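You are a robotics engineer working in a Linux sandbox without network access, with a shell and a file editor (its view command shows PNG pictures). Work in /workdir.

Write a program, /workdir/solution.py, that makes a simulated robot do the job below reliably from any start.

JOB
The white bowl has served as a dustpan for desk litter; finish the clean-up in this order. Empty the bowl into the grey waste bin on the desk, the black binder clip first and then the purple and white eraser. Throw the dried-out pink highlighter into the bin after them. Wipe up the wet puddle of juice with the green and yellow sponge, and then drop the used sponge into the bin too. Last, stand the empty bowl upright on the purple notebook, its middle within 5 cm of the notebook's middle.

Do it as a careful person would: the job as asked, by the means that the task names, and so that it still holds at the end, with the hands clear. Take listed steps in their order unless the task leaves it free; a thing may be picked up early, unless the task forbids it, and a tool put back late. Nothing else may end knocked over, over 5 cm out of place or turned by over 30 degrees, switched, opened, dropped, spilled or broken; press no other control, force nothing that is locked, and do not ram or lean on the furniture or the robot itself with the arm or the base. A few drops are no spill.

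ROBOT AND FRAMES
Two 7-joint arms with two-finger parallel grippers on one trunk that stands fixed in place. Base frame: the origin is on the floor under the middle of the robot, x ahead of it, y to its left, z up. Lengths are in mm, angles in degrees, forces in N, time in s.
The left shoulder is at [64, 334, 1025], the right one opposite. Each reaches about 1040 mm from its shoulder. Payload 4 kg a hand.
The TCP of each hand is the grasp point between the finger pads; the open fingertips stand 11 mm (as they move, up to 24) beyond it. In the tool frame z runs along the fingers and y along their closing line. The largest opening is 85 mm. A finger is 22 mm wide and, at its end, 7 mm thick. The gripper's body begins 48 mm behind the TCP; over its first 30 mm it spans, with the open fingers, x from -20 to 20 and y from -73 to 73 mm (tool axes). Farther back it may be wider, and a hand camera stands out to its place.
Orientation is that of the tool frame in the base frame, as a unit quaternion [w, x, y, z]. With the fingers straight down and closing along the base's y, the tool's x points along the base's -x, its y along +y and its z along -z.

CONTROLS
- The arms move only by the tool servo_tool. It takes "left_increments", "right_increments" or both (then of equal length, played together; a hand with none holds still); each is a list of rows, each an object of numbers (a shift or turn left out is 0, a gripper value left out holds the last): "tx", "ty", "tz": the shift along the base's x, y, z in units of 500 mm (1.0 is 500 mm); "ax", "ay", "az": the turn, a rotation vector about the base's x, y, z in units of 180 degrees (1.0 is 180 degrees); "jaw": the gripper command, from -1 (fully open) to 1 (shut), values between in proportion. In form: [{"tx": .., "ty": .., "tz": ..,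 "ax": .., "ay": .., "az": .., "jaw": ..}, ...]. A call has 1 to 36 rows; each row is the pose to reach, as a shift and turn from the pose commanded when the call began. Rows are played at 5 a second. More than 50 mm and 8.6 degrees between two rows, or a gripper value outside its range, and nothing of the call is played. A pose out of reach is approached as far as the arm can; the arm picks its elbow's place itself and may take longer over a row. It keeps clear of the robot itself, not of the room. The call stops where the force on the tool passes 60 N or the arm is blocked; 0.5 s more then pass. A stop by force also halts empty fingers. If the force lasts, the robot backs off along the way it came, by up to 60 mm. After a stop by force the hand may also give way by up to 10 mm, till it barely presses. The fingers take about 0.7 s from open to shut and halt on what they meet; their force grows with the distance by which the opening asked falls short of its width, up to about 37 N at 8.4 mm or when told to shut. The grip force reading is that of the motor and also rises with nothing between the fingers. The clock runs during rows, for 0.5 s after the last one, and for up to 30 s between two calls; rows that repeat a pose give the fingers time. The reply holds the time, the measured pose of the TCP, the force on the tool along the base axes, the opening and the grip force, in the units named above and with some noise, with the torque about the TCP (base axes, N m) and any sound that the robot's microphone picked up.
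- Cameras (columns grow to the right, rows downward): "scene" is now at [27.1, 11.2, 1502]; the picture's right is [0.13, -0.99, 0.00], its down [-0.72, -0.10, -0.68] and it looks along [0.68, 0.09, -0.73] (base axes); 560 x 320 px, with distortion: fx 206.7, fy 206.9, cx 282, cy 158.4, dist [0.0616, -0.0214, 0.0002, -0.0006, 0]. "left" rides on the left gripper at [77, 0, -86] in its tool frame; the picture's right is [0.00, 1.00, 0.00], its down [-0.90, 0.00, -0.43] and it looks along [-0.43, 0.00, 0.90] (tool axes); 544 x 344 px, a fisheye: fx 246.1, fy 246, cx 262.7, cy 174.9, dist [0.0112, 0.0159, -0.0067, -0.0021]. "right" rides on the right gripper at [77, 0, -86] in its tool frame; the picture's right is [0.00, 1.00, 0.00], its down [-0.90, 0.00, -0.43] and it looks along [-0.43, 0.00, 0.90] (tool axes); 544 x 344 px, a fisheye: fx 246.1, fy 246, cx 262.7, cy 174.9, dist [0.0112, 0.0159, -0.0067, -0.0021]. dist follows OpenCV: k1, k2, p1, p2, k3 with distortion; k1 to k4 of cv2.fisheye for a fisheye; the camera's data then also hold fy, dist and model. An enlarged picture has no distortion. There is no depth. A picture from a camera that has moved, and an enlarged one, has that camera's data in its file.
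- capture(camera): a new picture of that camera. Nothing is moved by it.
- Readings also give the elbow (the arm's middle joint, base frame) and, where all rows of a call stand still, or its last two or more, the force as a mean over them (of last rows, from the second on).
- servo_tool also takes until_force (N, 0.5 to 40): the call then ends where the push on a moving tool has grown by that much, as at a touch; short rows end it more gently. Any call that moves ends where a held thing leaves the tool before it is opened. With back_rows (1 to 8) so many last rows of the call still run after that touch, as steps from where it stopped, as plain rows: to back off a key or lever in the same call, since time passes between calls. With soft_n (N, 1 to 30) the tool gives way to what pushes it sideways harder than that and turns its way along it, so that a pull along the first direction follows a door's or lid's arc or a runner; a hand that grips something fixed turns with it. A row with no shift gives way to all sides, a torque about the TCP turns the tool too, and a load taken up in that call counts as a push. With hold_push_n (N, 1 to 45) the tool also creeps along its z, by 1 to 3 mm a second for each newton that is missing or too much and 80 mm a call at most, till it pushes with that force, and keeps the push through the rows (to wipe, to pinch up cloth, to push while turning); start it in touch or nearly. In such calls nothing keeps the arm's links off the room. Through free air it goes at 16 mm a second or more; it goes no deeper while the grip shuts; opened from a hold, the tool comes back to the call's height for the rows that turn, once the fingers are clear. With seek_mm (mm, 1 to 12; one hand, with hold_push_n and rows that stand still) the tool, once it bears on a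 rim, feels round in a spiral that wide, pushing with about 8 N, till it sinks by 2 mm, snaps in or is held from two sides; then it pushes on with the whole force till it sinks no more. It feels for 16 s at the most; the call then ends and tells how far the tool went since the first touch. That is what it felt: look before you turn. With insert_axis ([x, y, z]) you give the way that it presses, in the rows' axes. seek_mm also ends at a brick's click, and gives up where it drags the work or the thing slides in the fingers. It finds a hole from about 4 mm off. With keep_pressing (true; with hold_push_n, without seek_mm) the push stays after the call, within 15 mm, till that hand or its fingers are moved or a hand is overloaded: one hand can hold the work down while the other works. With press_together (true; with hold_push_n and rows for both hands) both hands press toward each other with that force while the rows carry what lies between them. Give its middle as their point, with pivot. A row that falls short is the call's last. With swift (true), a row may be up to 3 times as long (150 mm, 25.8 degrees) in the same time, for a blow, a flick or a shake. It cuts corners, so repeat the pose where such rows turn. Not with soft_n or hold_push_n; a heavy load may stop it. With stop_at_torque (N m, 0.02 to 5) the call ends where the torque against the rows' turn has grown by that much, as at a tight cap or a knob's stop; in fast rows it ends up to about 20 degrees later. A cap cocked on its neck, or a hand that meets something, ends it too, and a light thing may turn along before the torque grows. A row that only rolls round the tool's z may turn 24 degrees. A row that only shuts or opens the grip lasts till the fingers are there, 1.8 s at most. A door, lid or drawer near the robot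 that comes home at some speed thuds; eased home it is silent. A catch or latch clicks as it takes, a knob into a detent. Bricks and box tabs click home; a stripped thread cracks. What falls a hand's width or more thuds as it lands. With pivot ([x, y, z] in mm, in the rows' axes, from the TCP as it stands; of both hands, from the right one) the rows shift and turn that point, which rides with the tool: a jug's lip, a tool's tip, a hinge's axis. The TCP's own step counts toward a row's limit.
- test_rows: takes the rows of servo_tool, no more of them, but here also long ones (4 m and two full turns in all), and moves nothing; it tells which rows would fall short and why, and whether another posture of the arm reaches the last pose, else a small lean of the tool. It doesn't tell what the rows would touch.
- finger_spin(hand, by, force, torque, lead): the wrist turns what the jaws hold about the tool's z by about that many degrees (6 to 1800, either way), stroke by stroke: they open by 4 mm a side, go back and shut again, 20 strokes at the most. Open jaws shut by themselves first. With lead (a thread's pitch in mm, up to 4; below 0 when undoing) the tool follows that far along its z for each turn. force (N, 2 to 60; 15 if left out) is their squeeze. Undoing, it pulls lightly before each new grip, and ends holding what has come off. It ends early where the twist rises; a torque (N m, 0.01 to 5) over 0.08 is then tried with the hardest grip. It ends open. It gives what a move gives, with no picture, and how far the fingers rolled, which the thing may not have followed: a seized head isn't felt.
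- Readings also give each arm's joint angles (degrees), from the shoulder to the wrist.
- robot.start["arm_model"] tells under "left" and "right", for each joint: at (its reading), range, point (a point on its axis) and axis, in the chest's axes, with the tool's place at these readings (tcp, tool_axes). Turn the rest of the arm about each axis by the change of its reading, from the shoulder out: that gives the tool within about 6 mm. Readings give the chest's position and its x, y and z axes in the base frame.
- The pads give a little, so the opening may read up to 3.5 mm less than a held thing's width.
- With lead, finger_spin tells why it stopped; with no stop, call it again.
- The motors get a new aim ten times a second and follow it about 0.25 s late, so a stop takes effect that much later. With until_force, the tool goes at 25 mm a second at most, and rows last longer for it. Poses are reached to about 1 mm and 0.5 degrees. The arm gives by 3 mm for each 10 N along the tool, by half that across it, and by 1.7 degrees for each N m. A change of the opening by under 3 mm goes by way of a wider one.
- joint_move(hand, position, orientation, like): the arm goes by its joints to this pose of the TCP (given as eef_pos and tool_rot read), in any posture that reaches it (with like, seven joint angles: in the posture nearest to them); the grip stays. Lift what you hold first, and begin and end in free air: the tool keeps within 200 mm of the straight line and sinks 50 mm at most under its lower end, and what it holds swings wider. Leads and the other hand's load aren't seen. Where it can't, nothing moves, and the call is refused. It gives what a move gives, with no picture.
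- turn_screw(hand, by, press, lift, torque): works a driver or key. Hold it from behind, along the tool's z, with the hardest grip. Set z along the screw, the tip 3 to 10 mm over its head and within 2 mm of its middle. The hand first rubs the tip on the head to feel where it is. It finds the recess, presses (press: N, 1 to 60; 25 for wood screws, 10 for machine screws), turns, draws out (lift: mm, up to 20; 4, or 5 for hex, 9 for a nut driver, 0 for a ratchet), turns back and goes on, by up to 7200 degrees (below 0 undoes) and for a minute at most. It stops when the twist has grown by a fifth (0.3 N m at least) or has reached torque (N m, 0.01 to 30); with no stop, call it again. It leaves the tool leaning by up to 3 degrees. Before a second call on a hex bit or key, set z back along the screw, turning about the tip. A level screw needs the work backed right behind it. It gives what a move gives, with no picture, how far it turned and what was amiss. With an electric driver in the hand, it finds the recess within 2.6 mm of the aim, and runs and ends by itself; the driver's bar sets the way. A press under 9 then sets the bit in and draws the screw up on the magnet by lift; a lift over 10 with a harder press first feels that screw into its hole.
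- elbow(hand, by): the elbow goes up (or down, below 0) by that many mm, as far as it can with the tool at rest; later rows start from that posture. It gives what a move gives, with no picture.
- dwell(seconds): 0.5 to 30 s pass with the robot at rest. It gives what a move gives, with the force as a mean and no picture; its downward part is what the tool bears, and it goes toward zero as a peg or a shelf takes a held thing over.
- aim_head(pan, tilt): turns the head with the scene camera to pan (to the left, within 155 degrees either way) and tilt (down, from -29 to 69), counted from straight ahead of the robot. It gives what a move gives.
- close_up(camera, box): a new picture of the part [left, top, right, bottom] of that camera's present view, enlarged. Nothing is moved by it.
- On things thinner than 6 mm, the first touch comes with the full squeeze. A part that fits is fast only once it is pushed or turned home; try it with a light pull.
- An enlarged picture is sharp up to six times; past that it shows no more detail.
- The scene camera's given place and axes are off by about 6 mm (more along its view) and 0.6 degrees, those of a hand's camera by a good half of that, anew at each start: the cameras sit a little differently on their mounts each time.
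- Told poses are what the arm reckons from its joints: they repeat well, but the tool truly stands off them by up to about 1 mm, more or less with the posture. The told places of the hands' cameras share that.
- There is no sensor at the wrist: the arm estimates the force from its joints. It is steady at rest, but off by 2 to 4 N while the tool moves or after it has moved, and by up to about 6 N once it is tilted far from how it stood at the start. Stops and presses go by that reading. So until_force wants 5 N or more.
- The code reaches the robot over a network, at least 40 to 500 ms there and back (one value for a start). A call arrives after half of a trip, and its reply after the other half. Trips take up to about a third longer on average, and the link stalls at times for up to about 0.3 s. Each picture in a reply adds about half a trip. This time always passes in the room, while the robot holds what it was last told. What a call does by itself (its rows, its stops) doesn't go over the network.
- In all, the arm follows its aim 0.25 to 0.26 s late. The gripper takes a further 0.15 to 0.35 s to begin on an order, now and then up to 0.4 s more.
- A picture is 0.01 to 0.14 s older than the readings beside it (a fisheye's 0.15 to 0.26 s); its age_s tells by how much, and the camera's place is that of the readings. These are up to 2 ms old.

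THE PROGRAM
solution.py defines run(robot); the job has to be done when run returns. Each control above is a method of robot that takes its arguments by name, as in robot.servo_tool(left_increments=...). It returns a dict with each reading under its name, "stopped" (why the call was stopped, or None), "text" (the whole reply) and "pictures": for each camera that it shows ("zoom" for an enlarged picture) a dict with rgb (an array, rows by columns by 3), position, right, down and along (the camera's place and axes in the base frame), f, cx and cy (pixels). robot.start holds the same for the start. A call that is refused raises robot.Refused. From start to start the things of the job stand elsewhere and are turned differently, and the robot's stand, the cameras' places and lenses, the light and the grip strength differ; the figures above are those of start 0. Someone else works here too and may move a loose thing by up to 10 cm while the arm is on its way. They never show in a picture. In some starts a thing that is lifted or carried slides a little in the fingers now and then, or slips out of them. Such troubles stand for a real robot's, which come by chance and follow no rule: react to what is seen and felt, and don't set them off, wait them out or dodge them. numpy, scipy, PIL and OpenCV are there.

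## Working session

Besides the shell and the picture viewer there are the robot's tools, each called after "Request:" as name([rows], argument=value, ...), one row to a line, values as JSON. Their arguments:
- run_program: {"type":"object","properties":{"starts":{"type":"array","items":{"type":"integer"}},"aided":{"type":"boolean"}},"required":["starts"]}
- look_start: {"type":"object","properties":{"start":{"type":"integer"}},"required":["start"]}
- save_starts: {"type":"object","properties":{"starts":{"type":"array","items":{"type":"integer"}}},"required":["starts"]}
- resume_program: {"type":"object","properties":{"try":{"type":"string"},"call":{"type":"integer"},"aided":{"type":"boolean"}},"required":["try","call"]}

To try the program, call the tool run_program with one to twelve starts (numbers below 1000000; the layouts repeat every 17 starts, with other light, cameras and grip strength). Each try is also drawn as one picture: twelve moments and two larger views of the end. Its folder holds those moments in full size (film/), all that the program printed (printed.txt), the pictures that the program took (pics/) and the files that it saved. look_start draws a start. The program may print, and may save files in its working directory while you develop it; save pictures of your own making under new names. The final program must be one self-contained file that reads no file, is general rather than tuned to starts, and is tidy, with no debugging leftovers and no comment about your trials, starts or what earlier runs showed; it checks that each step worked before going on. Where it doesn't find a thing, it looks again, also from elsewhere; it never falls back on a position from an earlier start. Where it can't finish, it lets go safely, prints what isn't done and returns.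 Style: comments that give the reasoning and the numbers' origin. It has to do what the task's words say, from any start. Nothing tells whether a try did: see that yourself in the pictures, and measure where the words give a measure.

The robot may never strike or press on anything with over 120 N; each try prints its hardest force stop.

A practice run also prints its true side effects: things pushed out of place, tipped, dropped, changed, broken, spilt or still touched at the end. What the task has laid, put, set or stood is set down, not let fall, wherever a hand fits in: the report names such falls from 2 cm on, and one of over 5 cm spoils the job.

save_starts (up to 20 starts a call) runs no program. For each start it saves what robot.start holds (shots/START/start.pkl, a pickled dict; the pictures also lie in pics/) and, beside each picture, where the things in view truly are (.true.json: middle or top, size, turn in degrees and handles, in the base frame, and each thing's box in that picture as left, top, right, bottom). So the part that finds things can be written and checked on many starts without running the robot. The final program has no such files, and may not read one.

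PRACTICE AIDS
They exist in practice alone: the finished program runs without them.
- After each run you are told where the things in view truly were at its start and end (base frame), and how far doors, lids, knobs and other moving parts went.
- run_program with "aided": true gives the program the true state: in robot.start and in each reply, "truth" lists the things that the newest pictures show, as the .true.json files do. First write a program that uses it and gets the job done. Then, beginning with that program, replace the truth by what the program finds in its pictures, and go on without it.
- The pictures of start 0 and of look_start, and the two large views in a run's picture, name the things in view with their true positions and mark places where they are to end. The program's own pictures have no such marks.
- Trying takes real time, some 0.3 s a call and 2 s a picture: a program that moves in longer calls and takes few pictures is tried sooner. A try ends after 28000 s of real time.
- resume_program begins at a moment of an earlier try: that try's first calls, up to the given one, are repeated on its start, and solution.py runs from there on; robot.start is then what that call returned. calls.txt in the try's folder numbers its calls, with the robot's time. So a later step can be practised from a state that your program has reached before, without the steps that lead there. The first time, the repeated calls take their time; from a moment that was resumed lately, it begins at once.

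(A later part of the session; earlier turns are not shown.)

View /workdir/runs/010_start4/film.png

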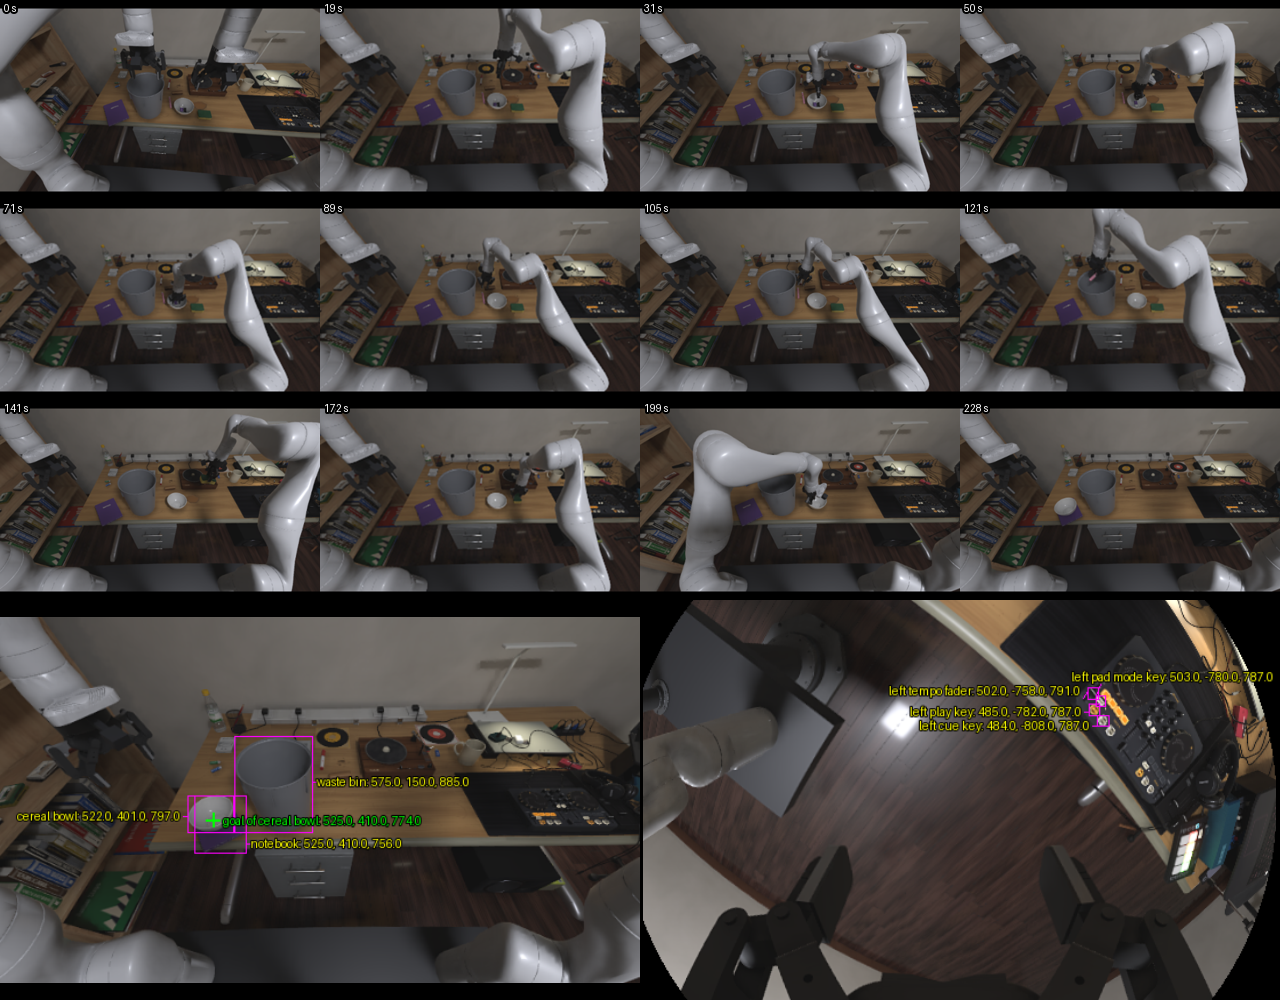

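```bash
cd /workdir && ls && wc -l src/* && cat src/00_head.py src/10_picture.py
```

```text
build.sh
collect.py
dev.py
devtail.py
ed.py
explib.py
hm.py
lg.py
mont.py
pics
pm.py
runs
shots
solution.py
src
start0
t1.py
t10.py
t11.py
t2.py
t3.py
t4.py
t5.py
t6.py
t7.py
t8.py
t9.py
tools_truth.py
view
vis0.py
   75 src/00_head.py
  117 src/10_picture.py
  243 src/20_find.py
   69 src/30_desk.py
  208 src/40_arm.py
  454 src/50_job.py
 1166 total
"""Desk clean-up: bowl contents, highlighter and sponge into the bin, puddle wiped, bowl on the notebook.

The right hand clears and wipes; the left hand, which alone reaches the notebook, carries the bowl.
Lengths are in mm and angles in degrees, in the base frame. A hand pose is the vector
[x, y, z, yaw, lean_x, lean_y]: the TCP, the turn about the vertical (0: hand camera on the
robot's side) and how far the wrist leans away from the vertical towards x and y.
"""
import itertools
from collections import namedtuple

import cv2
import numpy as np
from scipy import ndimage, optimize
from scipy.spatial.transform import Rotation

# Sizes of the furniture and of the things of the job, as measured on them.
DESK_Z = 750.0
BIN_HEIGHT, BIN_RADIUS, BIN_FOOT_RADIUS = 270.0, 120.0, 95.0
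BIN_TOP = DESK_Z + BIN_HEIGHT
BOWL_HEIGHT, BOWL_RADIUS, BOWL_FLOOR = 68.0, 75.0, 8.0
# Walls as (radius, height) pairs. The bowl's is read off its silhouette and is 4 mm thick.
BIN_OUTSIDE = np.array([(BIN_FOOT_RADIUS, 0), (BIN_RADIUS, BIN_HEIGHT), (0, BIN_HEIGHT)])
BOWL_OUTSIDE = np.array([(32, 0), (51, 18), (61, 30), (68, 42), (73, 55), (75, 68), (0, 68)], float)
BOWL_INSIDE = np.array([(0, 8), (30, 8), (37, 12), (48, 21), (57.5, 32), (64, 43), (69, 55), (71, 68)], float)
NOTEBOOK_SIZE = (210.0, 155.0, 13.0)
SPONGE_SIZE = (90.0, 60.0, 32.0)
HIGHLIGHTER_SIZE = (122.0, 17.0, 17.0)
ERASER_SIZE, SLEEVE_LENGTH = (62.0, 22.0, 12.0), 40.0       # the sleeve is its purple part
CLIP_SIZE = (20.0, 32.0, 17.0)          # the black body; the wire handles continue its first axis
CLUTTER_HEIGHT = 60.0                   # the record player, the tallest neighbour of the job's things
# The part of the desk's plane that is searched (x from, x to, y from, y to): what the arms can reach.
WORK_AREA = (280.0, 880.0, -800.0, 760.0)
UP = np.array([0.0, 0.0, 1.0])


class NotDone(Exception):
    """A step cannot be done or cannot be confirmed."""


class Mishap(Exception):
    """Something went wrong that another attempt may put right."""


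def first(found):
    return next(filter(None, found), None)


def heading(vector):
    return np.degrees(np.arctan2(vector[..., 1], vector[..., 0]))


def direction(angle):
    return np.stack([np.cos(np.radians(angle)), np.sin(np.radians(angle))], axis=-1)


def wrap(angle, period=360.0):
    return (angle + period / 2) % period - period / 2


def distance(a, b):
    """Distance seen from above."""
    return np.hypot(a[..., 0] - b[..., 0], a[..., 1] - b[..., 1])


def about_vertical(angle):
    return Rotation.from_rotvec(np.multiply.outer(angle, UP), degrees=True)


def square(centre, half):
    return centre[0] - half, centre[0] + half, centre[1] - half, centre[1] + half


def circle(centre, radius, z, count=24):
    return np.c_[centre[:2] + radius * direction(np.arange(count) * 360.0 / count), np.full(count, z)]


# ---------------------------------------------------------------- pictures

def camera_frame(data, mount_error):
    """A camera's true place and axes, given its shift (mm) and turn (degrees) on its mount, in its own axes."""
    axes = np.column_stack([data[key] for key in ('right', 'down', 'along')])
    return data['position'] + axes @ mount_error[:3], axes @ Rotation.from_rotvec(mount_error[3:], degrees=True).as_matrix()


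def relative_colour(rgb):
    """Channels: log(red/green), log(green/blue) and log brightness, each minus the wood's value.

    Ratios do not change in shadows, and the wood takes out the exposure and the colour cast,
    which differ from picture to picture. Wood is the commonest bright, warm colour in view.
    """
    logs = np.log(cv2.GaussianBlur(rgb.astype(np.float32), (0, 0), 0.8) + 4)
    colour = np.dstack([logs[..., 0] - logs[..., 1], logs[..., 1] - logs[..., 2], logs.mean(axis=2)])
    pixels = colour[::2, ::2].reshape(-1, 3)
    counts, reds, yellows = np.histogram2d(pixels[:, 0], pixels[:, 1], bins=(50, 30),
                                           range=((0.05, 0.55), (0.18, 0.78)), weights=np.exp(2 * pixels[:, 2]))
    i, j = np.unravel_index(ndimage.gaussian_filter(counts, 1.5).argmax(), counts.shape)
    wood = pixels[(abs(pixels[:, 0] - reds[i] - 0.005) < 0.04) & (abs(pixels[:, 1] - yellows[j] - 0.01) < 0.07)]
    return colour - (np.median(wood, axis=0) if len(wood) else 0)


class Picture:
    """A picture with its camera model and its colours relative to the desk's wood."""

    def __init__(self, data, mount_error=np.zeros(6)):
        self.data = data
        self.colour = relative_colour(data['rgb'])
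        self.hidden = np.zeros(data['rgb'].shape[:2], np.uint8)
        self.calibrate(mount_error)

    def calibrate(self, mount_error):
        self.position, self.axes = camera_frame(self.data, mount_error)

    def project(self, points):
        """Columns, rows and a mask of the points that fall inside the picture."""
        x, y, z = np.moveaxis((points - self.position) @ self.axes, -1, 0)
        k = self.data['dist']
        if self.data.get('model') == 'fisheye':
            r = np.hypot(x, y) + 1e-9
            t = np.arctan2(r, z)
            scale = t * (1 + t**2 * (k[0] + t**2 * (k[1] + t**2 * (k[2] + t**2 * k[3])))) / r
            a, b, inside = x * scale, y * scale, t < 1.04       # the image circle ends at about 60 degrees
        else:
            inside = z > 0.58 * np.hypot(x, y)                  # past 60 degrees the polynomial folds back
            a, b = x / np.where(inside, z, 1e9), y / np.where(inside, z, 1e9)
            r2 = a * a + b * b
            scale = 1 + r2 * (k[0] + r2 * (k[1] + r2 * k[4]))
            a, b = (a * scale + 2 * k[2] * a * b + k[3] * (r2 + 2 * a * a),
                    b * scale + 2 * k[3] * a * b + k[2] * (r2 + 2 * b * b))
        u, v = self.data['f'] * a + self.data['cx'], self.data['fy'] * b + self.data['cy']
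        rows, columns = self.hidden.shape
        return u, v, inside & (u >= 0) & (v >= 0) & (u <= columns - 1) & (v <= rows - 1)

    def hide(self, points):
        """Leave out the part of the picture that a body with these corners covers."""
        outline = cv2.convexHull(np.column_stack(self.project(points)[:2]).astype(np.int32))
        cv2.fillConvexPoly(self.hidden, outline, 1)
        cv2.polylines(self.hidden, [outline], True, 1, thickness=15)

    def sample(self, points, image=None):
        """The colours (or another image's values) at a 2-D array of points, and which of them are in view."""
        u, v, inside = self.project(points)
        u, v = u.astype(np.float32), v.astype(np.float32)
        values = cv2.remap(self.colour if image is None else image, u, v, cv2.INTER_LINEAR)
        return values, inside & (cv2.remap(self.hidden, u, v, cv2.INTER_NEAREST) == 0)

    def onto(self, points, z):
        """Where the lines of sight through these points meet the height z."""
        rays = points - self.position
        return self.position + rays * ((z - self.position[2]) / rays[..., 2])[..., None]

    def corrected(self, points, mount_error):
        """Where points measured in this picture would lie, at their height, if the camera had that error."""
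        eye, axes = camera_frame(self.data, mount_error)
        rays = (points - self.position) @ self.axes @ axes.T
        return eye[:2] + rays[:, :2] * (points[:, 2:] - eye[2]) / rays[:, 2:]


Blob = namedtuple('Blob', 'centre angle length width area points', defaults=(None,) * 4)


class TopView:
    """A picture redrawn on a level plane, where things of that height have their true shape and size."""

    def __init__(self, picture, box, z, step):
        self.step = step
        x, y = np.meshgrid(np.arange(box[0], box[1], step), np.arange(box[2], box[3], step), indexing='ij')
        self.points = np.dstack([x, y, np.full(x.shape, float(z))])
        self.colour, self.seen = picture.sample(self.points)
        self.red, self.yellow, self.light = np.moveaxis(self.colour, -1, 0)

    def disc(self, radius):
        size = 2 * max(1, round(radius / self.step)) + 1
        return cv2.getStructuringElement(cv2.MORPH_ELLIPSE, (size, size))

    def grown(self, mask, by):
        return cv2.dilate(mask.astype(np.uint8), self.disc(by)) > 0

    def blobs(self, mask, bridge, trim, least_area):
        """Connected patches, after bridging gaps (print, glints) and trimming off thin parts (wires, noise)."""
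        mask = cv2.medianBlur((mask & self.seen).astype(np.uint8), 3)
        mask = cv2.morphologyEx(mask, cv2.MORPH_CLOSE, self.disc(bridge))
        mask = cv2.morphologyEx(mask, cv2.MORPH_OPEN, self.disc(trim))
        count, labels, stats, _ = cv2.connectedComponentsWithStats(mask)
        return [blob_of(self.points[labels == label][:, :2], self.step) for label in range(1, count)
                if stats[label, cv2.CC_STAT_AREA] * self.step**2 >= least_area]


def blob_of(points, step):
    centre, (a, b), angle = cv2.minAreaRect(points.astype(np.float32))
    return Blob(np.array(centre), angle if a >= b else angle + 90, max(a, b) + step, min(a, b) + step,
                len(points) * step**2, points)
```

```bash
cd /workdir && cat src/20_find.py
```

```text
# ---------------------------------------------------------------- finding things
# Colours as (red, yellow) relative to the wood: grey and white (-0.25, -0.39), purple (0, -0.8),
# pink (0.12, -0.45), green (-0.68, -0.05), juice (0.09, 0.07). The limits lie about half way
# between a colour and what surrounds it, so that blur does not move an outline.

def is_wood(c):
    return (abs(c[..., 0]) < 0.07) & (abs(c[..., 1]) < 0.16) & (c[..., 2] > -1.1)


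def is_juice(c):
    return (c[..., 0] > 0.05) & (c[..., 0] < 0.25) & (c[..., 1] > 0) & (c[..., 1] < 0.3) & (c[..., 2] > -0.8)


def is_grey(c):
    return (abs(c[..., 0] + 0.24) < 0.09) & (abs(c[..., 1] + 0.39) < 0.14)


def is_purple(c):
    return (c[..., 1] < -0.56) & (c[..., 0] > -0.19) & (c[..., 0] < 0.25)


def is_pink(c):
    return (c[..., 0] > -0.03) & (c[..., 1] < -0.23) & (c[..., 1] > -0.68) & (c[..., 0] - c[..., 1] > 0.26)


def is_green(c):
    return (c[..., 0] < -0.38) & (c[..., 1] > -0.28)


def is_sponge(c):
    """Its green scouring side or its yellow foam."""
    return is_green(c) | ((c[..., 1] > 0.22) & (c[..., 0] < 0.03))


def correlate(image, kernel):
    return cv2.filter2D(image.astype(np.float32), -1, kernel.astype(np.float32), borderType=cv2.BORDER_CONSTANT)


def edge_field(image, faint):
    """Edges as complex numbers of twice their angle, so that dark-to-light and light-to-dark count alike.

    So do all edges that are steeper than `faint`.
    """
    image = cv2.GaussianBlur(image.astype(np.float32), (0, 0), 1.0)
    slope = cv2.Sobel(image, cv2.CV_32F, 0, 1) + 1j * cv2.Sobel(image, cv2.CV_32F, 1, 0)
    return slope**2 / (abs(slope)**2 + faint**2)


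def edge_match(edges, outline):
    """For every place of an outline, the share of it that runs along edges."""
    return (correlate(edges.real, outline.real) + correlate(edges.imag, outline.imag)) / abs(outline).sum()


def find_ring(picture, box, z, radius, least_light):
    """The middle of a level rim of known radius with a grey or white inside (bin, bowl), or None.

    Every edge votes for the middles that it is a tangent to, so a partly hidden rim is still found.
    """
    step = radius / 50
    view = TopView(picture, (box[0] - radius, box[1] + radius, box[2] - radius, box[3] + radius), z, step)
    blue = view.light - view.red / 3 - 2 * view.yellow / 3
    edges = edge_field(blue, 0.15) * ~view.grown(~view.seen, 3 * step)
    i, j = np.mgrid[-54:55, -54:55]
    votes = edge_match(edges, np.exp(-(np.hypot(i, j) - 49.5)**2 / 2 + 2j * np.arctan2(j, i)))
    inner = (np.hypot(i, j) < 46) & (np.hypot(i, j) > 28)
    filled = correlate(is_grey(view.colour) & view.seen & (view.light > least_light), inner / inner.sum())
    score = np.where(filled > 0.6, votes, 0)
    best = np.unravel_index(score.argmax(), score.shape)
    if score[best] < 0.36:          # true rims gather 0.45 or more of the possible votes, other outlines under 0.3
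        return None
    near = (np.hypot(*(np.indices(score.shape) - np.reshape(best, (2, 1, 1)))) < 3) & (score > 0.8 * score[best])
    return np.average(view.points[near][:, :2], axis=0, weights=score[near] - 0.8 * score[best])


def find_bin(picture, box=WORK_AREA):
    centre = find_ring(picture, box, BIN_TOP - 2, BIN_RADIUS - 1, least_light=-2.0)
    return None if centre is None else Blob(centre, 0.0)


def find_bowl(picture, box=WORK_AREA, stands_on=DESK_Z):
    """The upright bowl, with points on its outer edge, or None."""
    z = stands_on + BOWL_HEIGHT - 2         # the rounded rim is widest 2 mm below its top
    centre = find_ring(picture, box, z, BOWL_RADIUS, least_light=-0.25)
    if centre is None:
        return None
    # The edge is where the white falls off most steeply along each radius.
    radii, spokes = np.arange(BOWL_RADIUS - 6, BOWL_RADIUS + 7, 0.25), direction(np.arange(0, 360, 4))
    flat = centre + spokes[:, None] * radii[:, None]
    blue, seen = picture.sample(np.dstack([flat, np.full(flat.shape[:2], z)]), picture.data['rgb'][..., 2].astype(np.float32))
    fall = -ndimage.gaussian_filter1d(blue, 3, axis=1, order=1, mode='nearest')
    weight = np.maximum(fall - 0.6 * fall.max(axis=1, keepdims=True), 0) + 1e-9
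    edge = weight @ radii / weight.sum(axis=1)
    clear = seen.all(axis=1) & (fall.max(axis=1) > 0.5 * np.median(fall.max(axis=1)))
    points = np.c_[centre + spokes * edge[:, None], np.full(len(edge), z)][clear]
    if len(points) < 25:
        return None
    fit = optimize.least_squares(lambda c: distance(points, c) - c[2], [*centre, BOWL_RADIUS], loss='cauchy', f_scale=0.5)
    return Blob(fit.x[:2], 0.0, points=points[abs(fit.fun) < 1.5])


def hand_camera_error(sightings):
    """How a hand camera really sits, from (picture, bowl) pairs taken from several sides.

    The bowl stays where it is while the hand turns, so whatever it seems to move is the camera's
    error. Returns the error and the misfit (mm) of the worst picture, large if the bowl was moved.
    """
    def misfits(x):
        return [distance(picture.corrected(bowl.points, x[:6]), x[6:8]) - x[8] for picture, bowl in sightings]

    def residuals(x):
        # A picture's points share the 0.4 mm or so by which the arm's pose is off, so together they weigh as
        # a few. The last terms keep the result near what the mount allows (2.5 mm, 0.25 degrees an axis).
        return np.concatenate([m * np.sqrt(3 / len(m)) / 0.4 for m in misfits(x)]
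                              + [x[:3] / 2.5, x[3:6] / 0.25, [(x[8] - BOWL_RADIUS) / 0.4]])

    x = optimize.least_squares(residuals, [0] * 6 + [*sightings[-1][1].centre, BOWL_RADIUS]).x
    return x[:6], max(np.sqrt(np.mean(m**2)) for m in misfits(x))


def scene_camera_error(picture, seen, true):
    """The least error of the scene camera's mount (4 mm, 0.4 degrees an axis) that brings seen points onto true ones."""
    def residuals(x):
        return np.r_[(picture.corrected(seen, x) - true).ravel() / 1.5, x[:3] / 4, x[3:] / 0.4]

    return optimize.least_squares(residuals, np.zeros(6)).x


def best_match(blobs, length, width, slack):
    """The patch whose outline is nearest to length x width, if within a factor of slack and filled out."""
    def misfit(blob):
        return max(abs(np.log(blob.length / length)), abs(np.log(blob.width / width)))

    fitting = [blob for blob in blobs if misfit(blob) < np.log(slack) and blob.area > 0.4 * blob.length * blob.width]
    return min(fitting, key=misfit, default=None)


def step_for(box):
    """Fine steps for a look at one thing, coarse ones for a search of the desk."""
    return 0.5 if box[1] - box[0] < 250 else 1.5


def find_notebook(picture, box=WORK_AREA):
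    """The purple cover; the bowl or the hand may cut it into pieces, as long as its corners show."""
    view = TopView(picture, box, DESK_Z + NOTEBOOK_SIZE[2], 2.0)
    pieces = view.blobs(is_purple(view.colour), 12, 4, 500)
    if not pieces:
        return None
    largest = max(pieces, key=lambda piece: piece.area)
    whole = blob_of(np.vstack([p.points for p in pieces if distance(p.centre, largest.centre) < 220]), view.step)
    fits = np.allclose((whole.length, whole.width), NOTEBOOK_SIZE[:2], rtol=0.12)
    return whole if fits else best_match(pieces, *NOTEBOOK_SIZE[:2], slack=1.12)


def find_highlighter(picture, box, possible):
    view = TopView(picture, box, DESK_Z + HIGHLIGHTER_SIZE[2] / 2, step_for(box))
    pink = is_pink(view.colour) & (view.light > -0.55)      # the floor has a like hue, but is dark
    blobs = [blob for blob in view.blobs(pink, 6, 3, 700) if possible(blob.centre)]
    return best_match(blobs, HIGHLIGHTER_SIZE[0] - 8, HIGHLIGHTER_SIZE[1], slack=1.55)      # 8 mm of it are white


def find_sponge(picture, box, possible):
    """The sponge's green top; failing that, its whole outline, as when it has fallen over."""
    view = TopView(picture, box, DESK_Z + SPONGE_SIZE[2] - 3, step_for(box))     # its upper edges are rounded
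    for colour, width, slack in ((is_green, SPONGE_SIZE[1], 1.2), (is_sponge, SPONGE_SIZE[1], 1.5)):
        blobs = [blob for blob in view.blobs(colour(view.colour), 4, 3, 2000) if possible(blob.centre)]
        sponge = best_match(blobs, SPONGE_SIZE[0], width, slack)
        if sponge:
            return sponge
    return None


def find_eraser(picture, box, possible):
    view = TopView(picture, box, DESK_Z + BOWL_FLOOR + ERASER_SIZE[2] - 1, step_for(box))
    blobs = [blob for blob in view.blobs(is_purple(view.colour), 4, 2, 250) if possible(blob.centre)]
    return best_match(blobs, SLEEVE_LENGTH, ERASER_SIZE[1], slack=1.6)


def darkness_of(view):
    """The brightness without the clip's glints, which can be as white as the bowl, and without the eraser's dark sleeve."""
    light = np.where(is_purple(view.colour) | ~view.seen, np.maximum(view.light, 0), view.light).astype(np.float32)
    return cv2.morphologyEx(light, cv2.MORPH_OPEN, view.disc(9))


def dark_spots(picture, box, z):
    """Colourless spots of about the clip's size that are much darker than all round them, darkest first."""
    view = TopView(picture, (box[0] - 40, box[1] + 40, box[2] - 40, box[3] + 40), z, 1.5)
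    core = cv2.blur(darkness_of(view), (9, 9))
    # The surround is judged by its darkest eighth, which rules out the edges and ends of large dark things.
    reach = np.round(direction(np.arange(0, 360, 15)) * 34 / view.step).astype(int)
    around = np.sort([np.roll(core, shift, axis=(0, 1)) for shift in reach], axis=0)[3]
    grey = cv2.blur((is_grey(view.colour) & view.seen).astype(np.float32), (7, 7))
    contrast = np.where(grey > 0.6, around - core, 0)
    peaks = (contrast > 0.25) & (contrast == ndimage.maximum_filter(contrast, 15))
    spots = view.points[peaks][np.argsort(-contrast[peaks])][:, :2]
    return [s for s in spots if box[0] <= s[0] <= box[1] and box[2] <= s[1] <= box[3]]


def fit_clip(picture, spot, z):
    """The clip's wedge-shaped body near a dark spot, or None.

    Shadows beside it are as dark as it is, so a threshold would give it a wrong shape. Its known outline is
    matched instead: only in the true place is it dark inside and has an edge along all of its sides.
    """
    view = TopView(picture, square(spot, 44), z, 0.5)
    light, edges = darkness_of(view), edge_field(view.light, 0.2)
    corners = np.array([(x, y, up) for y in (-1, 1) for x, up in ((-1, -1), (-1, 1), (1, 0))]) * CLIP_SIZE / 2
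    middle, half = np.r_[spot, z], 54
    best_score, best = 0.5, None        # the clip scores 0.6 or more
    for angle in range(0, 360, 4):
        outline = (picture.onto(middle + about_vertical(angle).apply(corners), z) - middle)[:, 1::-1] / view.step + half
        shape = np.zeros((2 * half + 1, 2 * half + 1), np.uint8)
        cv2.fillConvexPoly(shape, cv2.convexHull(np.round(outline * 16).astype(np.int32)), 1, shift=4)
        outside = cv2.dilate(shape, view.disc(2)) - shape
        darker = correlate(light, outside / outside.sum() - shape / shape.sum())
        score = (edge_match(edges, edge_field(shape, 10.0)) + 0.3 * darker) * (darker > 0.15)
        score = score[half:-half, half:-half]
        if score.max() > best_score:
            i, j = np.unravel_index(score.argmax(), score.shape)
            best_score, best = score.max(), Blob(view.points[i + half, j + half, :2], float(angle))
    return best


def find_clip(picture, box, possible):
    z = DESK_Z + BOWL_FLOOR + CLIP_SIZE[2] / 2
    spots = [spot for spot in dark_spots(picture, box, z) if possible(spot)]
    clip = first(fit_clip(picture, spot, z) for spot in spots[:3])
    eraser = clip and find_eraser(picture, square(clip.centre, 80), lambda spot: distance(spot, clip.centre) < 45)
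    if not eraser or abs(wrap(eraser.angle + 90 - clip.angle, 180)) > 25:
        return clip
    # Shadows blur where the body ends towards the handles. An eraser across the handles is the better guide:
    # the 22 mm wide fingers then have to go down beside it, with 5 mm to spare.
    across = direction(eraser.angle + 90)
    offset = across @ (clip.centre - eraser.centre)
    return Blob(clip.centre + across * (np.sign(offset) * (ERASER_SIZE[1] / 2 + 16) - offset), eraser.angle + 90)


def find_juice(picture, box, possible):
    """All wet patches. They are faint, so the grain of the wood and of the picture is blurred away first."""
    view = TopView(picture, box, DESK_Z, 1.5)
    wet = is_juice(cv2.GaussianBlur(view.colour, (0, 0), 1.3))
    return [blob for blob in view.blobs(wet, 3, 3, 80) if possible(blob.centre)]
```

```bash
cd /workdir && cat src/30_desk.py src/40_arm.py
```

```text
# ---------------------------------------------------------------- what stands where

def beyond(wall, centre, points):
    """How far points lie outside a convex round body on the desk (negative: inside)."""
    along = np.diff(wall, axis=0)
    normals = np.c_[along[:, 1], -along[:, 0]] / np.linalg.norm(along, axis=1, keepdims=True)
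    section = np.stack([distance(points, centre), points[..., 2] - DESK_Z], axis=-1)
    return (section @ normals.T - (wall[:-1] * normals).sum(axis=1)).max(axis=-1)


class Desk:
    """The bin and the bowl as solids; whatever else has never been seen as bare wood counts as clutter."""

    CELL = 4.0

    def __init__(self):
        self.bin = self.bowl = None
        self.bare = np.zeros([len(np.arange(*WORK_AREA[k:k + 2], self.CELL)) for k in (0, 2)], bool)
        self.clutter_distance = np.full(self.bare.shape, 100.0)

    def cells(self, points):
        index = np.round((points[..., :2] - WORK_AREA[::2]) / self.CELL).astype(int)
        return tuple(np.moveaxis(np.clip(index, 0, np.array(self.bare.shape) - 1), -1, 0))

    def note_bare(self, picture):
        view = TopView(picture, WORK_AREA, DESK_Z, self.CELL)
        view.seen &= distance(view.points, picture.position) < 1.2 * (picture.position[2] - DESK_Z)     # flat views err
        flat = (is_wood(view.colour) | is_juice(view.colour)) & view.seen
        self.bare |= ndimage.binary_opening(flat, iterations=3)       # specks of wood colour are no desk
        self.bare &= ~((is_green(view.colour) | is_pink(view.colour) & (view.light > -0.55)) & view.seen)

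    def map_clutter(self, without=None):
        """Work out the distances to the clutter, leaving out the (blob, size) that is to be gripped."""
        spots = np.moveaxis(np.indices(self.bare.shape), 0, -1) * self.CELL + WORK_AREA[::2]
        clutter = ~self.bare & np.maximum.accumulate(self.bare, axis=0)     # before the desk's edge is only air
        if self.bowl is not None:
            clutter &= distance(spots, self.bowl) > BOWL_RADIUS + 20        # it hides a little of the desk round it
        if without:
            blob, size = without
            local = (spots - blob.centre) @ np.column_stack([direction(blob.angle), direction(blob.angle + 90)])
            clutter &= (abs(local) > np.array(size[:2]) / 2 + 16).any(axis=-1)
        clutter = ndimage.binary_opening(clutter)
        self.clutter_distance = self.CELL * (ndimage.distance_transform_edt(~clutter) - ndimage.distance_transform_edt(clutter))

    def in_bowl(self, point):
        return self.bowl is not None and distance(point, self.bowl) < BOWL_RADIUS - 12

    def share_bare(self, point, radius):
        return self.bare[self.cells(circle(point, radius, DESK_Z))].mean()

    def holds(self, point):
        """Whether something seen at this point lies in the bowl or on the desk, rather than in the clutter or on the floor."""
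        return self.in_bowl(point) or distance(point, self.bin) > BIN_FOOT_RADIUS and self.share_bare(point, 60) > 0.3

    def gaps(self, points, radii, mind_bowl=True):
        """For sets of spheres, the least gap to (what is below, the bowl's outside, the bin, the clutter).

        The first sphere of a set is at the TCP; if it is over the bowl, the bowl's hollow is what is below.
        """
        height = points[..., 2] - DESK_Z
        below, bowl = height, np.full(height.shape, np.inf)
        if self.bowl is not None and mind_bowl:
            over = distance(points[..., :1, :], self.bowl) < BOWL_RADIUS
            below = np.where(over, np.maximum(height - BOWL_HEIGHT, -beyond(BOWL_INSIDE, self.bowl, points)), height)
            bowl = np.where(over, np.inf, beyond(BOWL_OUTSIDE, self.bowl, points))
        clutter = np.maximum(self.clutter_distance[self.cells(points)], height - CLUTTER_HEIGHT)
        return (np.stack([below, bowl, beyond(BIN_OUTSIDE, self.bin, points), clutter], axis=-1) - radii[..., None]).min(axis=-2)


# ---------------------------------------------------------------- the arms

UPPER_ARM, FOREARM, WRIST = 420.8, 314.3, 309.5     # from the arm's model; the last is from the wrist joint to the TCP
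CAMERA = np.array([77.0, 0.0, -86.0])               # in the tool frame
WIDE_OPEN = 85.0
HOVER = 100.0           # from this far back a thing fills the camera's view, and the fingers are over the bowl's rim
CARRY_Z = BIN_TOP + 115                             # a thing that swings down in the fingers still clears the bin
GUARD = 8.0             # N; twice what the force reading wanders while the tool moves
# Gaps to (what is below, the bowl, the bin, the clutter). Needed is about the error of their measured places.
# The clutter's map is drawn too large and too high, so it only weighs against a pose. The bin is so light
# that a touch would not be felt, hence its wide berth.
GAPS_NEEDED, GAPS_WANTED = np.array([0.5, 3.0, 7.0, -np.inf]), np.array([2.5, 10.0, 25.0, 12.0])
LEANS = np.vstack([(0, 0)] + [lean * direction(np.arange(0, 360, 30)) for lean in (7, 14, 22, 30)])


def tilt(poses):
    return Rotation.from_rotvec(poses[..., 4:5] * (0, 1, 0) - poses[..., 5:6] * (1, 0, 0), degrees=True)


def orientation(poses):
    return tilt(poses) * about_vertical(poses[..., 3]) * Rotation.from_rotvec((0, np.pi, 0))


def backed(poses, by):
    """Poses drawn back along the fingers."""
    back = tilt(poses).apply(UP) * np.expand_dims(by, -1)
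    return poses + np.concatenate([back, 0 * back], axis=-1)


def carried(grasp, centre, target, turn):
    """The pose that brings a thing, gripped at `grasp` with its middle at `centre`, to `target`, turned but as level as it was."""
    turning = about_vertical(turn)
    return np.r_[target + turning.apply(grasp[:3] - centre), grasp[3] + turn, turning.apply([*grasp[4:], 0])[:2]]


def spaced(waypoints, step):
    """Poses along straight legs, within the 50 mm and 8.6 degrees that a row may take."""
    poses = []
    for a, b in zip(waypoints, waypoints[1:]):
        count = int(max(np.linalg.norm(b[:3] - a[:3]) / step, (abs(b[3] - a[3]) + np.linalg.norm(b[4:] - a[4:])) / 8)) + 1
        poses.extend(np.linspace(a, b, count + 1)[1:])
    return np.array(poses)


def fingertip(opening):
    """How far the tips stand beyond the TCP: they swing on 57 mm links, from 11 mm when open to 25 mm when shut."""
    return np.sqrt(57.1**2 - (opening / 2 - 4.9)**2) - 32


def finger(opening, side):
    """The corners of one finger and its links, in the tool frame."""
    tip, pad, link = fingertip(opening), opening / 2, 62 + opening / 8
    outline = np.array([(11, pad, tip), (11, pad + 7, tip), (11, pad + 13, tip - 18), (11, pad, tip - 38),
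                        (11, pad + 14, tip - 34), (14, pad + 32, tip - 48), (17, (pad + 32 + link) / 2, (tip - 113) / 2),
                        (20, link, -65), (20, link, -85)])
    return np.vstack([outline * (1, side, 1), outline * (-1, side, 1)])


def hand_shape(opening):
    """Spheres (x, y, z, radius) in the tool frame: TCP, fingers, the boxes on the body (camera among them), body and wrist."""
    boxes = [(x, side * y, z) for side in (-1, 1) for x, y, z in
             ((-57, 17, -80), (-57, 17, -120), (80, 13, -78), (98, 13, -92), (90, 13, -112), (72, 46, -135), (72, 46, -160))]
    corners = np.vstack([(0, 0, 0), finger(opening, 1), finger(opening, -1), boxes])
    rounds = [(0, 0, z, radius) for z, radius in ((-95, 38), (-130, 40), (-165, 44), (-195, 44), (-225, 46), (-265, 54), (-310, 60))]
    return np.vstack([np.c_[corners, np.zeros(len(corners))], rounds])


class Arm:
    """One arm: what it can reach, how it gets there without touching anything, and its camera."""

    def __init__(self, robot, name, desk):
        self.robot, self.name, self.desk = robot, name, desk
        self.side = 1 if name == 'left' else -1
        self.shoulder = np.array([60.0, 330.0 * self.side, 1025.0])
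        self.mount_error = np.zeros(6)
        self.held = None
        self.read(robot.start)

    def read(self, reply):
        position, (w, x, y, z) = np.array(reply[self.name + '_eef_pos'], float), reply[self.name + '_tool_rot']
        turn = Rotation.from_quat([x, y, z, w])
        back = turn.apply(-UP)
        self.pose = np.r_[position, 0, direction(heading(back)) * np.degrees(np.arctan2(np.hypot(*back[:2]), back[2]))]
        # The last joint tells roughly how far the hand is wound up, which settles the yaw's whole turns.
        rough = heading(position - self.shoulder) + self.side * (180 - reply[self.name + '_joint angles'][6])
        self.pose[3] = rough + wrap(heading((tilt(self.pose).inv() * turn).apply([-1, 0, 0])) - rough)
        self.opening, self.elbow_z = reply[self.name + '_gripper_width'], reply[self.name + '_elbow'][2]
        self.heard_thud = 'thud' in reply['text']

    # -- planning

    def posture(self, poses):
        """Wrist and elbow, with the elbow at its highest, and whether the joints allow the poses with some to spare."""
        wrist = backed(poses, WRIST)[..., :3]
        stretch = np.linalg.norm(wrist - self.shoulder, axis=-1, keepdims=True)
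        line = (wrist - self.shoulder) / stretch
        upward = (UP - line * line[..., 2:]) / np.sqrt(1 - line[..., 2:]**2)
        along = np.minimum((UPPER_ARM**2 - FOREARM**2 + stretch**2) / (2 * stretch), UPPER_ARM)
        elbow = self.shoulder + along * line + np.sqrt(UPPER_ARM**2 - along**2) * upward
        forearm = tilt(poses).inv().apply(wrist - elbow)
        bend = np.degrees(np.arctan2(np.hypot(forearm[..., 0], forearm[..., 1]), -forearm[..., 2]))
        twist = poses[..., 3] - heading(forearm) - 180 * self.side
        # The limits are 243 to 735 mm, 117 and 175 degrees; under 16 degrees of bend the servo swings the elbow about.
        return wrist, elbow, (abs(stretch[..., 0] - 505) < 205) & (bend > 19) & (bend < 108) & (abs(twist) < 152)

    def gaps(self, poses, opening, mind_bowl=True):
        """The gaps (see Desk.gaps) that hand, load and forearm leave at each pose."""
        shape = hand_shape(opening)
        if self.held:
            shape = np.vstack([shape, np.c_[self.held.corners, np.zeros(len(self.held.corners))]])
        wrist, elbow, _ = self.posture(poses)
        points = np.concatenate([poses[:, None, :3] + shape[:, :3] @ orientation(poses).inv().as_matrix(),
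                                 np.linspace(wrist, elbow, 7, axis=1)[:, 1:]], axis=1)
        return self.desk.gaps(points, np.r_[shape[:, 3], [48] * 6], mind_bowl)

    def strain(self, poses, opening, mind_bowl=True):
        """A cost for each pose: nothing where all gaps are as wanted, infinite where it won't do."""
        gaps = self.gaps(poses, opening, mind_bowl)
        short = np.maximum(1 - gaps / GAPS_WANTED, 0)
        cost = short[:, :3]**2 @ (10, 10, 20) + 2 * short[:, 3]
        return np.where(self.posture(poses)[2] & (gaps > GAPS_NEEDED).all(axis=1), cost, np.inf)

    def effort(self, poses):
        """A small cost that favours an upright hand and little turning."""
        lean = np.hypot(poses[:, 4], poses[:, 5])
        return 0.06 * lean + 0.006 * lean**2 + 0.004 * abs(poses[:, 3] - self.pose[3])

    def yaws(self, angle, period):
        """All yaws of the form angle + k period that the last joint might allow."""
        return angle % period + np.arange(-period, 360 + period, period) + min(0, 360 * self.side)

    def within_reach(self, pose):
        """The pose, with the wrist leaned towards the shoulder and the hand unwound as far as the reach asks for."""
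        home = direction(heading(self.shoulder - pose[:3]))
        changes = sorted(itertools.product(range(-15, 50, 5), range(-60, 61, 15)), key=lambda c: abs(c[0]) + abs(c[1]) / 3)
        options = pose + [(0, 0, 0, turn, *lean * home) for lean, turn in changes]
        return options[self.posture(options)[2].argmax()]

    def route(self, goal):
        """Waypoints to the goal: straight if that is clear, else by way of points above the ends, set off from the bin."""
        def detours(end):
            away = direction(heading(end[:2] - self.desk.bin))
            return [[]] + [[self.within_reach(np.r_[end[:2] + push * away, max(end[2], CARRY_Z), end[3:]])] for push in (0, 50, 100)]

        def cost(waypoints):
            poses = spaced([self.pose, *waypoints], 20)
            tight = np.maximum(1 - self.gaps(poses, max(self.opening, 40)).min(axis=1) / 35, 0)
            return (tight**2).sum() + 0.004 * len(poses)

        return min((up + down + [goal] for up in detours(self.pose) for down in detours(goal)), key=cost)

    # -- moving

    def servo(self, poses, opening=None, **options):
        """Play poses; tells whether the last one was reached. Twenty rows a call keep a turn under half a circle."""
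        for first in range(0, len(poses), 20):
            part = poses[first:first + 20]
            steps = np.c_[(part[:, :3] - self.pose[:3]) / 500, (orientation(part) * orientation(self.pose).inv()).as_rotvec() / np.pi]
            rows = [dict(zip(('tx', 'ty', 'tz', 'ax', 'ay', 'az'), map(float, step))) for step in steps]
            if opening is not None:
                rows[0]['jaw'] = 1 - 2 * opening / WIDE_OPEN
            reply = self.robot.servo_tool(**{self.name + '_increments': rows}, **options)
            self.read(reply)
            if reply['stopped'] or np.linalg.norm(self.pose[:3] - part[-1, :3]) > 12:
                return False
        return True

    def move(self, waypoints, opening=None, step=45, **options):
        """Follow straight legs. The last pose is repeated, since arm and pictures both lag by a quarter of a second."""
        poses = spaced([self.pose, *waypoints], step)
        return self.servo(np.vstack([poses, poses[-1], poses[-1]]), opening, **options)

    def grip(self, opening):
        reply = self.robot.servo_tool(**{self.name + '_increments': [{'jaw': 1 - 2 * opening / WIDE_OPEN}] * 3})
        self.read(reply)

    def go(self, goal, opening=None):
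        """Travel through free air. The servo lets the elbow sag, so it is raised again: the plans count on that."""
        if not self.move(self.route(goal), opening):
            raise Mishap('the %s arm was stopped on its way' % self.name)
        if self.elbow_z < self.posture(self.pose)[1][2] - 25:
            self.read(self.robot.elbow(hand=self.name, by=200))

    # -- looking

    def picture(self):
        picture = Picture(self.robot.capture(camera=self.name)['pictures'][self.name], self.mount_error)
        for side in (-1, 1):
            picture.hide(self.pose[:3] + orientation(self.pose).apply(finger(self.opening, side)))
        if self.mount_error.any():      # only a calibrated camera is true enough to draw the map
            self.desk.note_bare(picture)
        return picture

    def look_at(self, point, height, turn=0):
        """A picture of a point from about `height` above it, with the hand turned by about `turn` from where it is.

        The point is kept near the line of the fingers, where neither they nor a held thing hide it.
        """
        slant = np.radians(7 if self.held else 15)
        poses = np.array([(0, 0, 0, yaw, *lean) for yaw in self.yaws(self.pose[3], 30) for lean in LEANS])
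        sight = orientation(poses).apply([-np.sin(slant), 0, np.cos(slant)])
        poses[:, :3] = point + sight * height / sight[:, 2:] - orientation(poses).apply(CAMERA)
        cost = self.strain(poses, WIDE_OPEN) + 10 * np.hypot(sight[:, 0], sight[:, 1]) + 0.02 * abs(abs(poses[:, 3] - self.pose[3]) - turn)
        if np.isfinite(cost.min()):
            self.go(poses[cost.argmin()], None if self.held else WIDE_OPEN)
        return self.picture()
```

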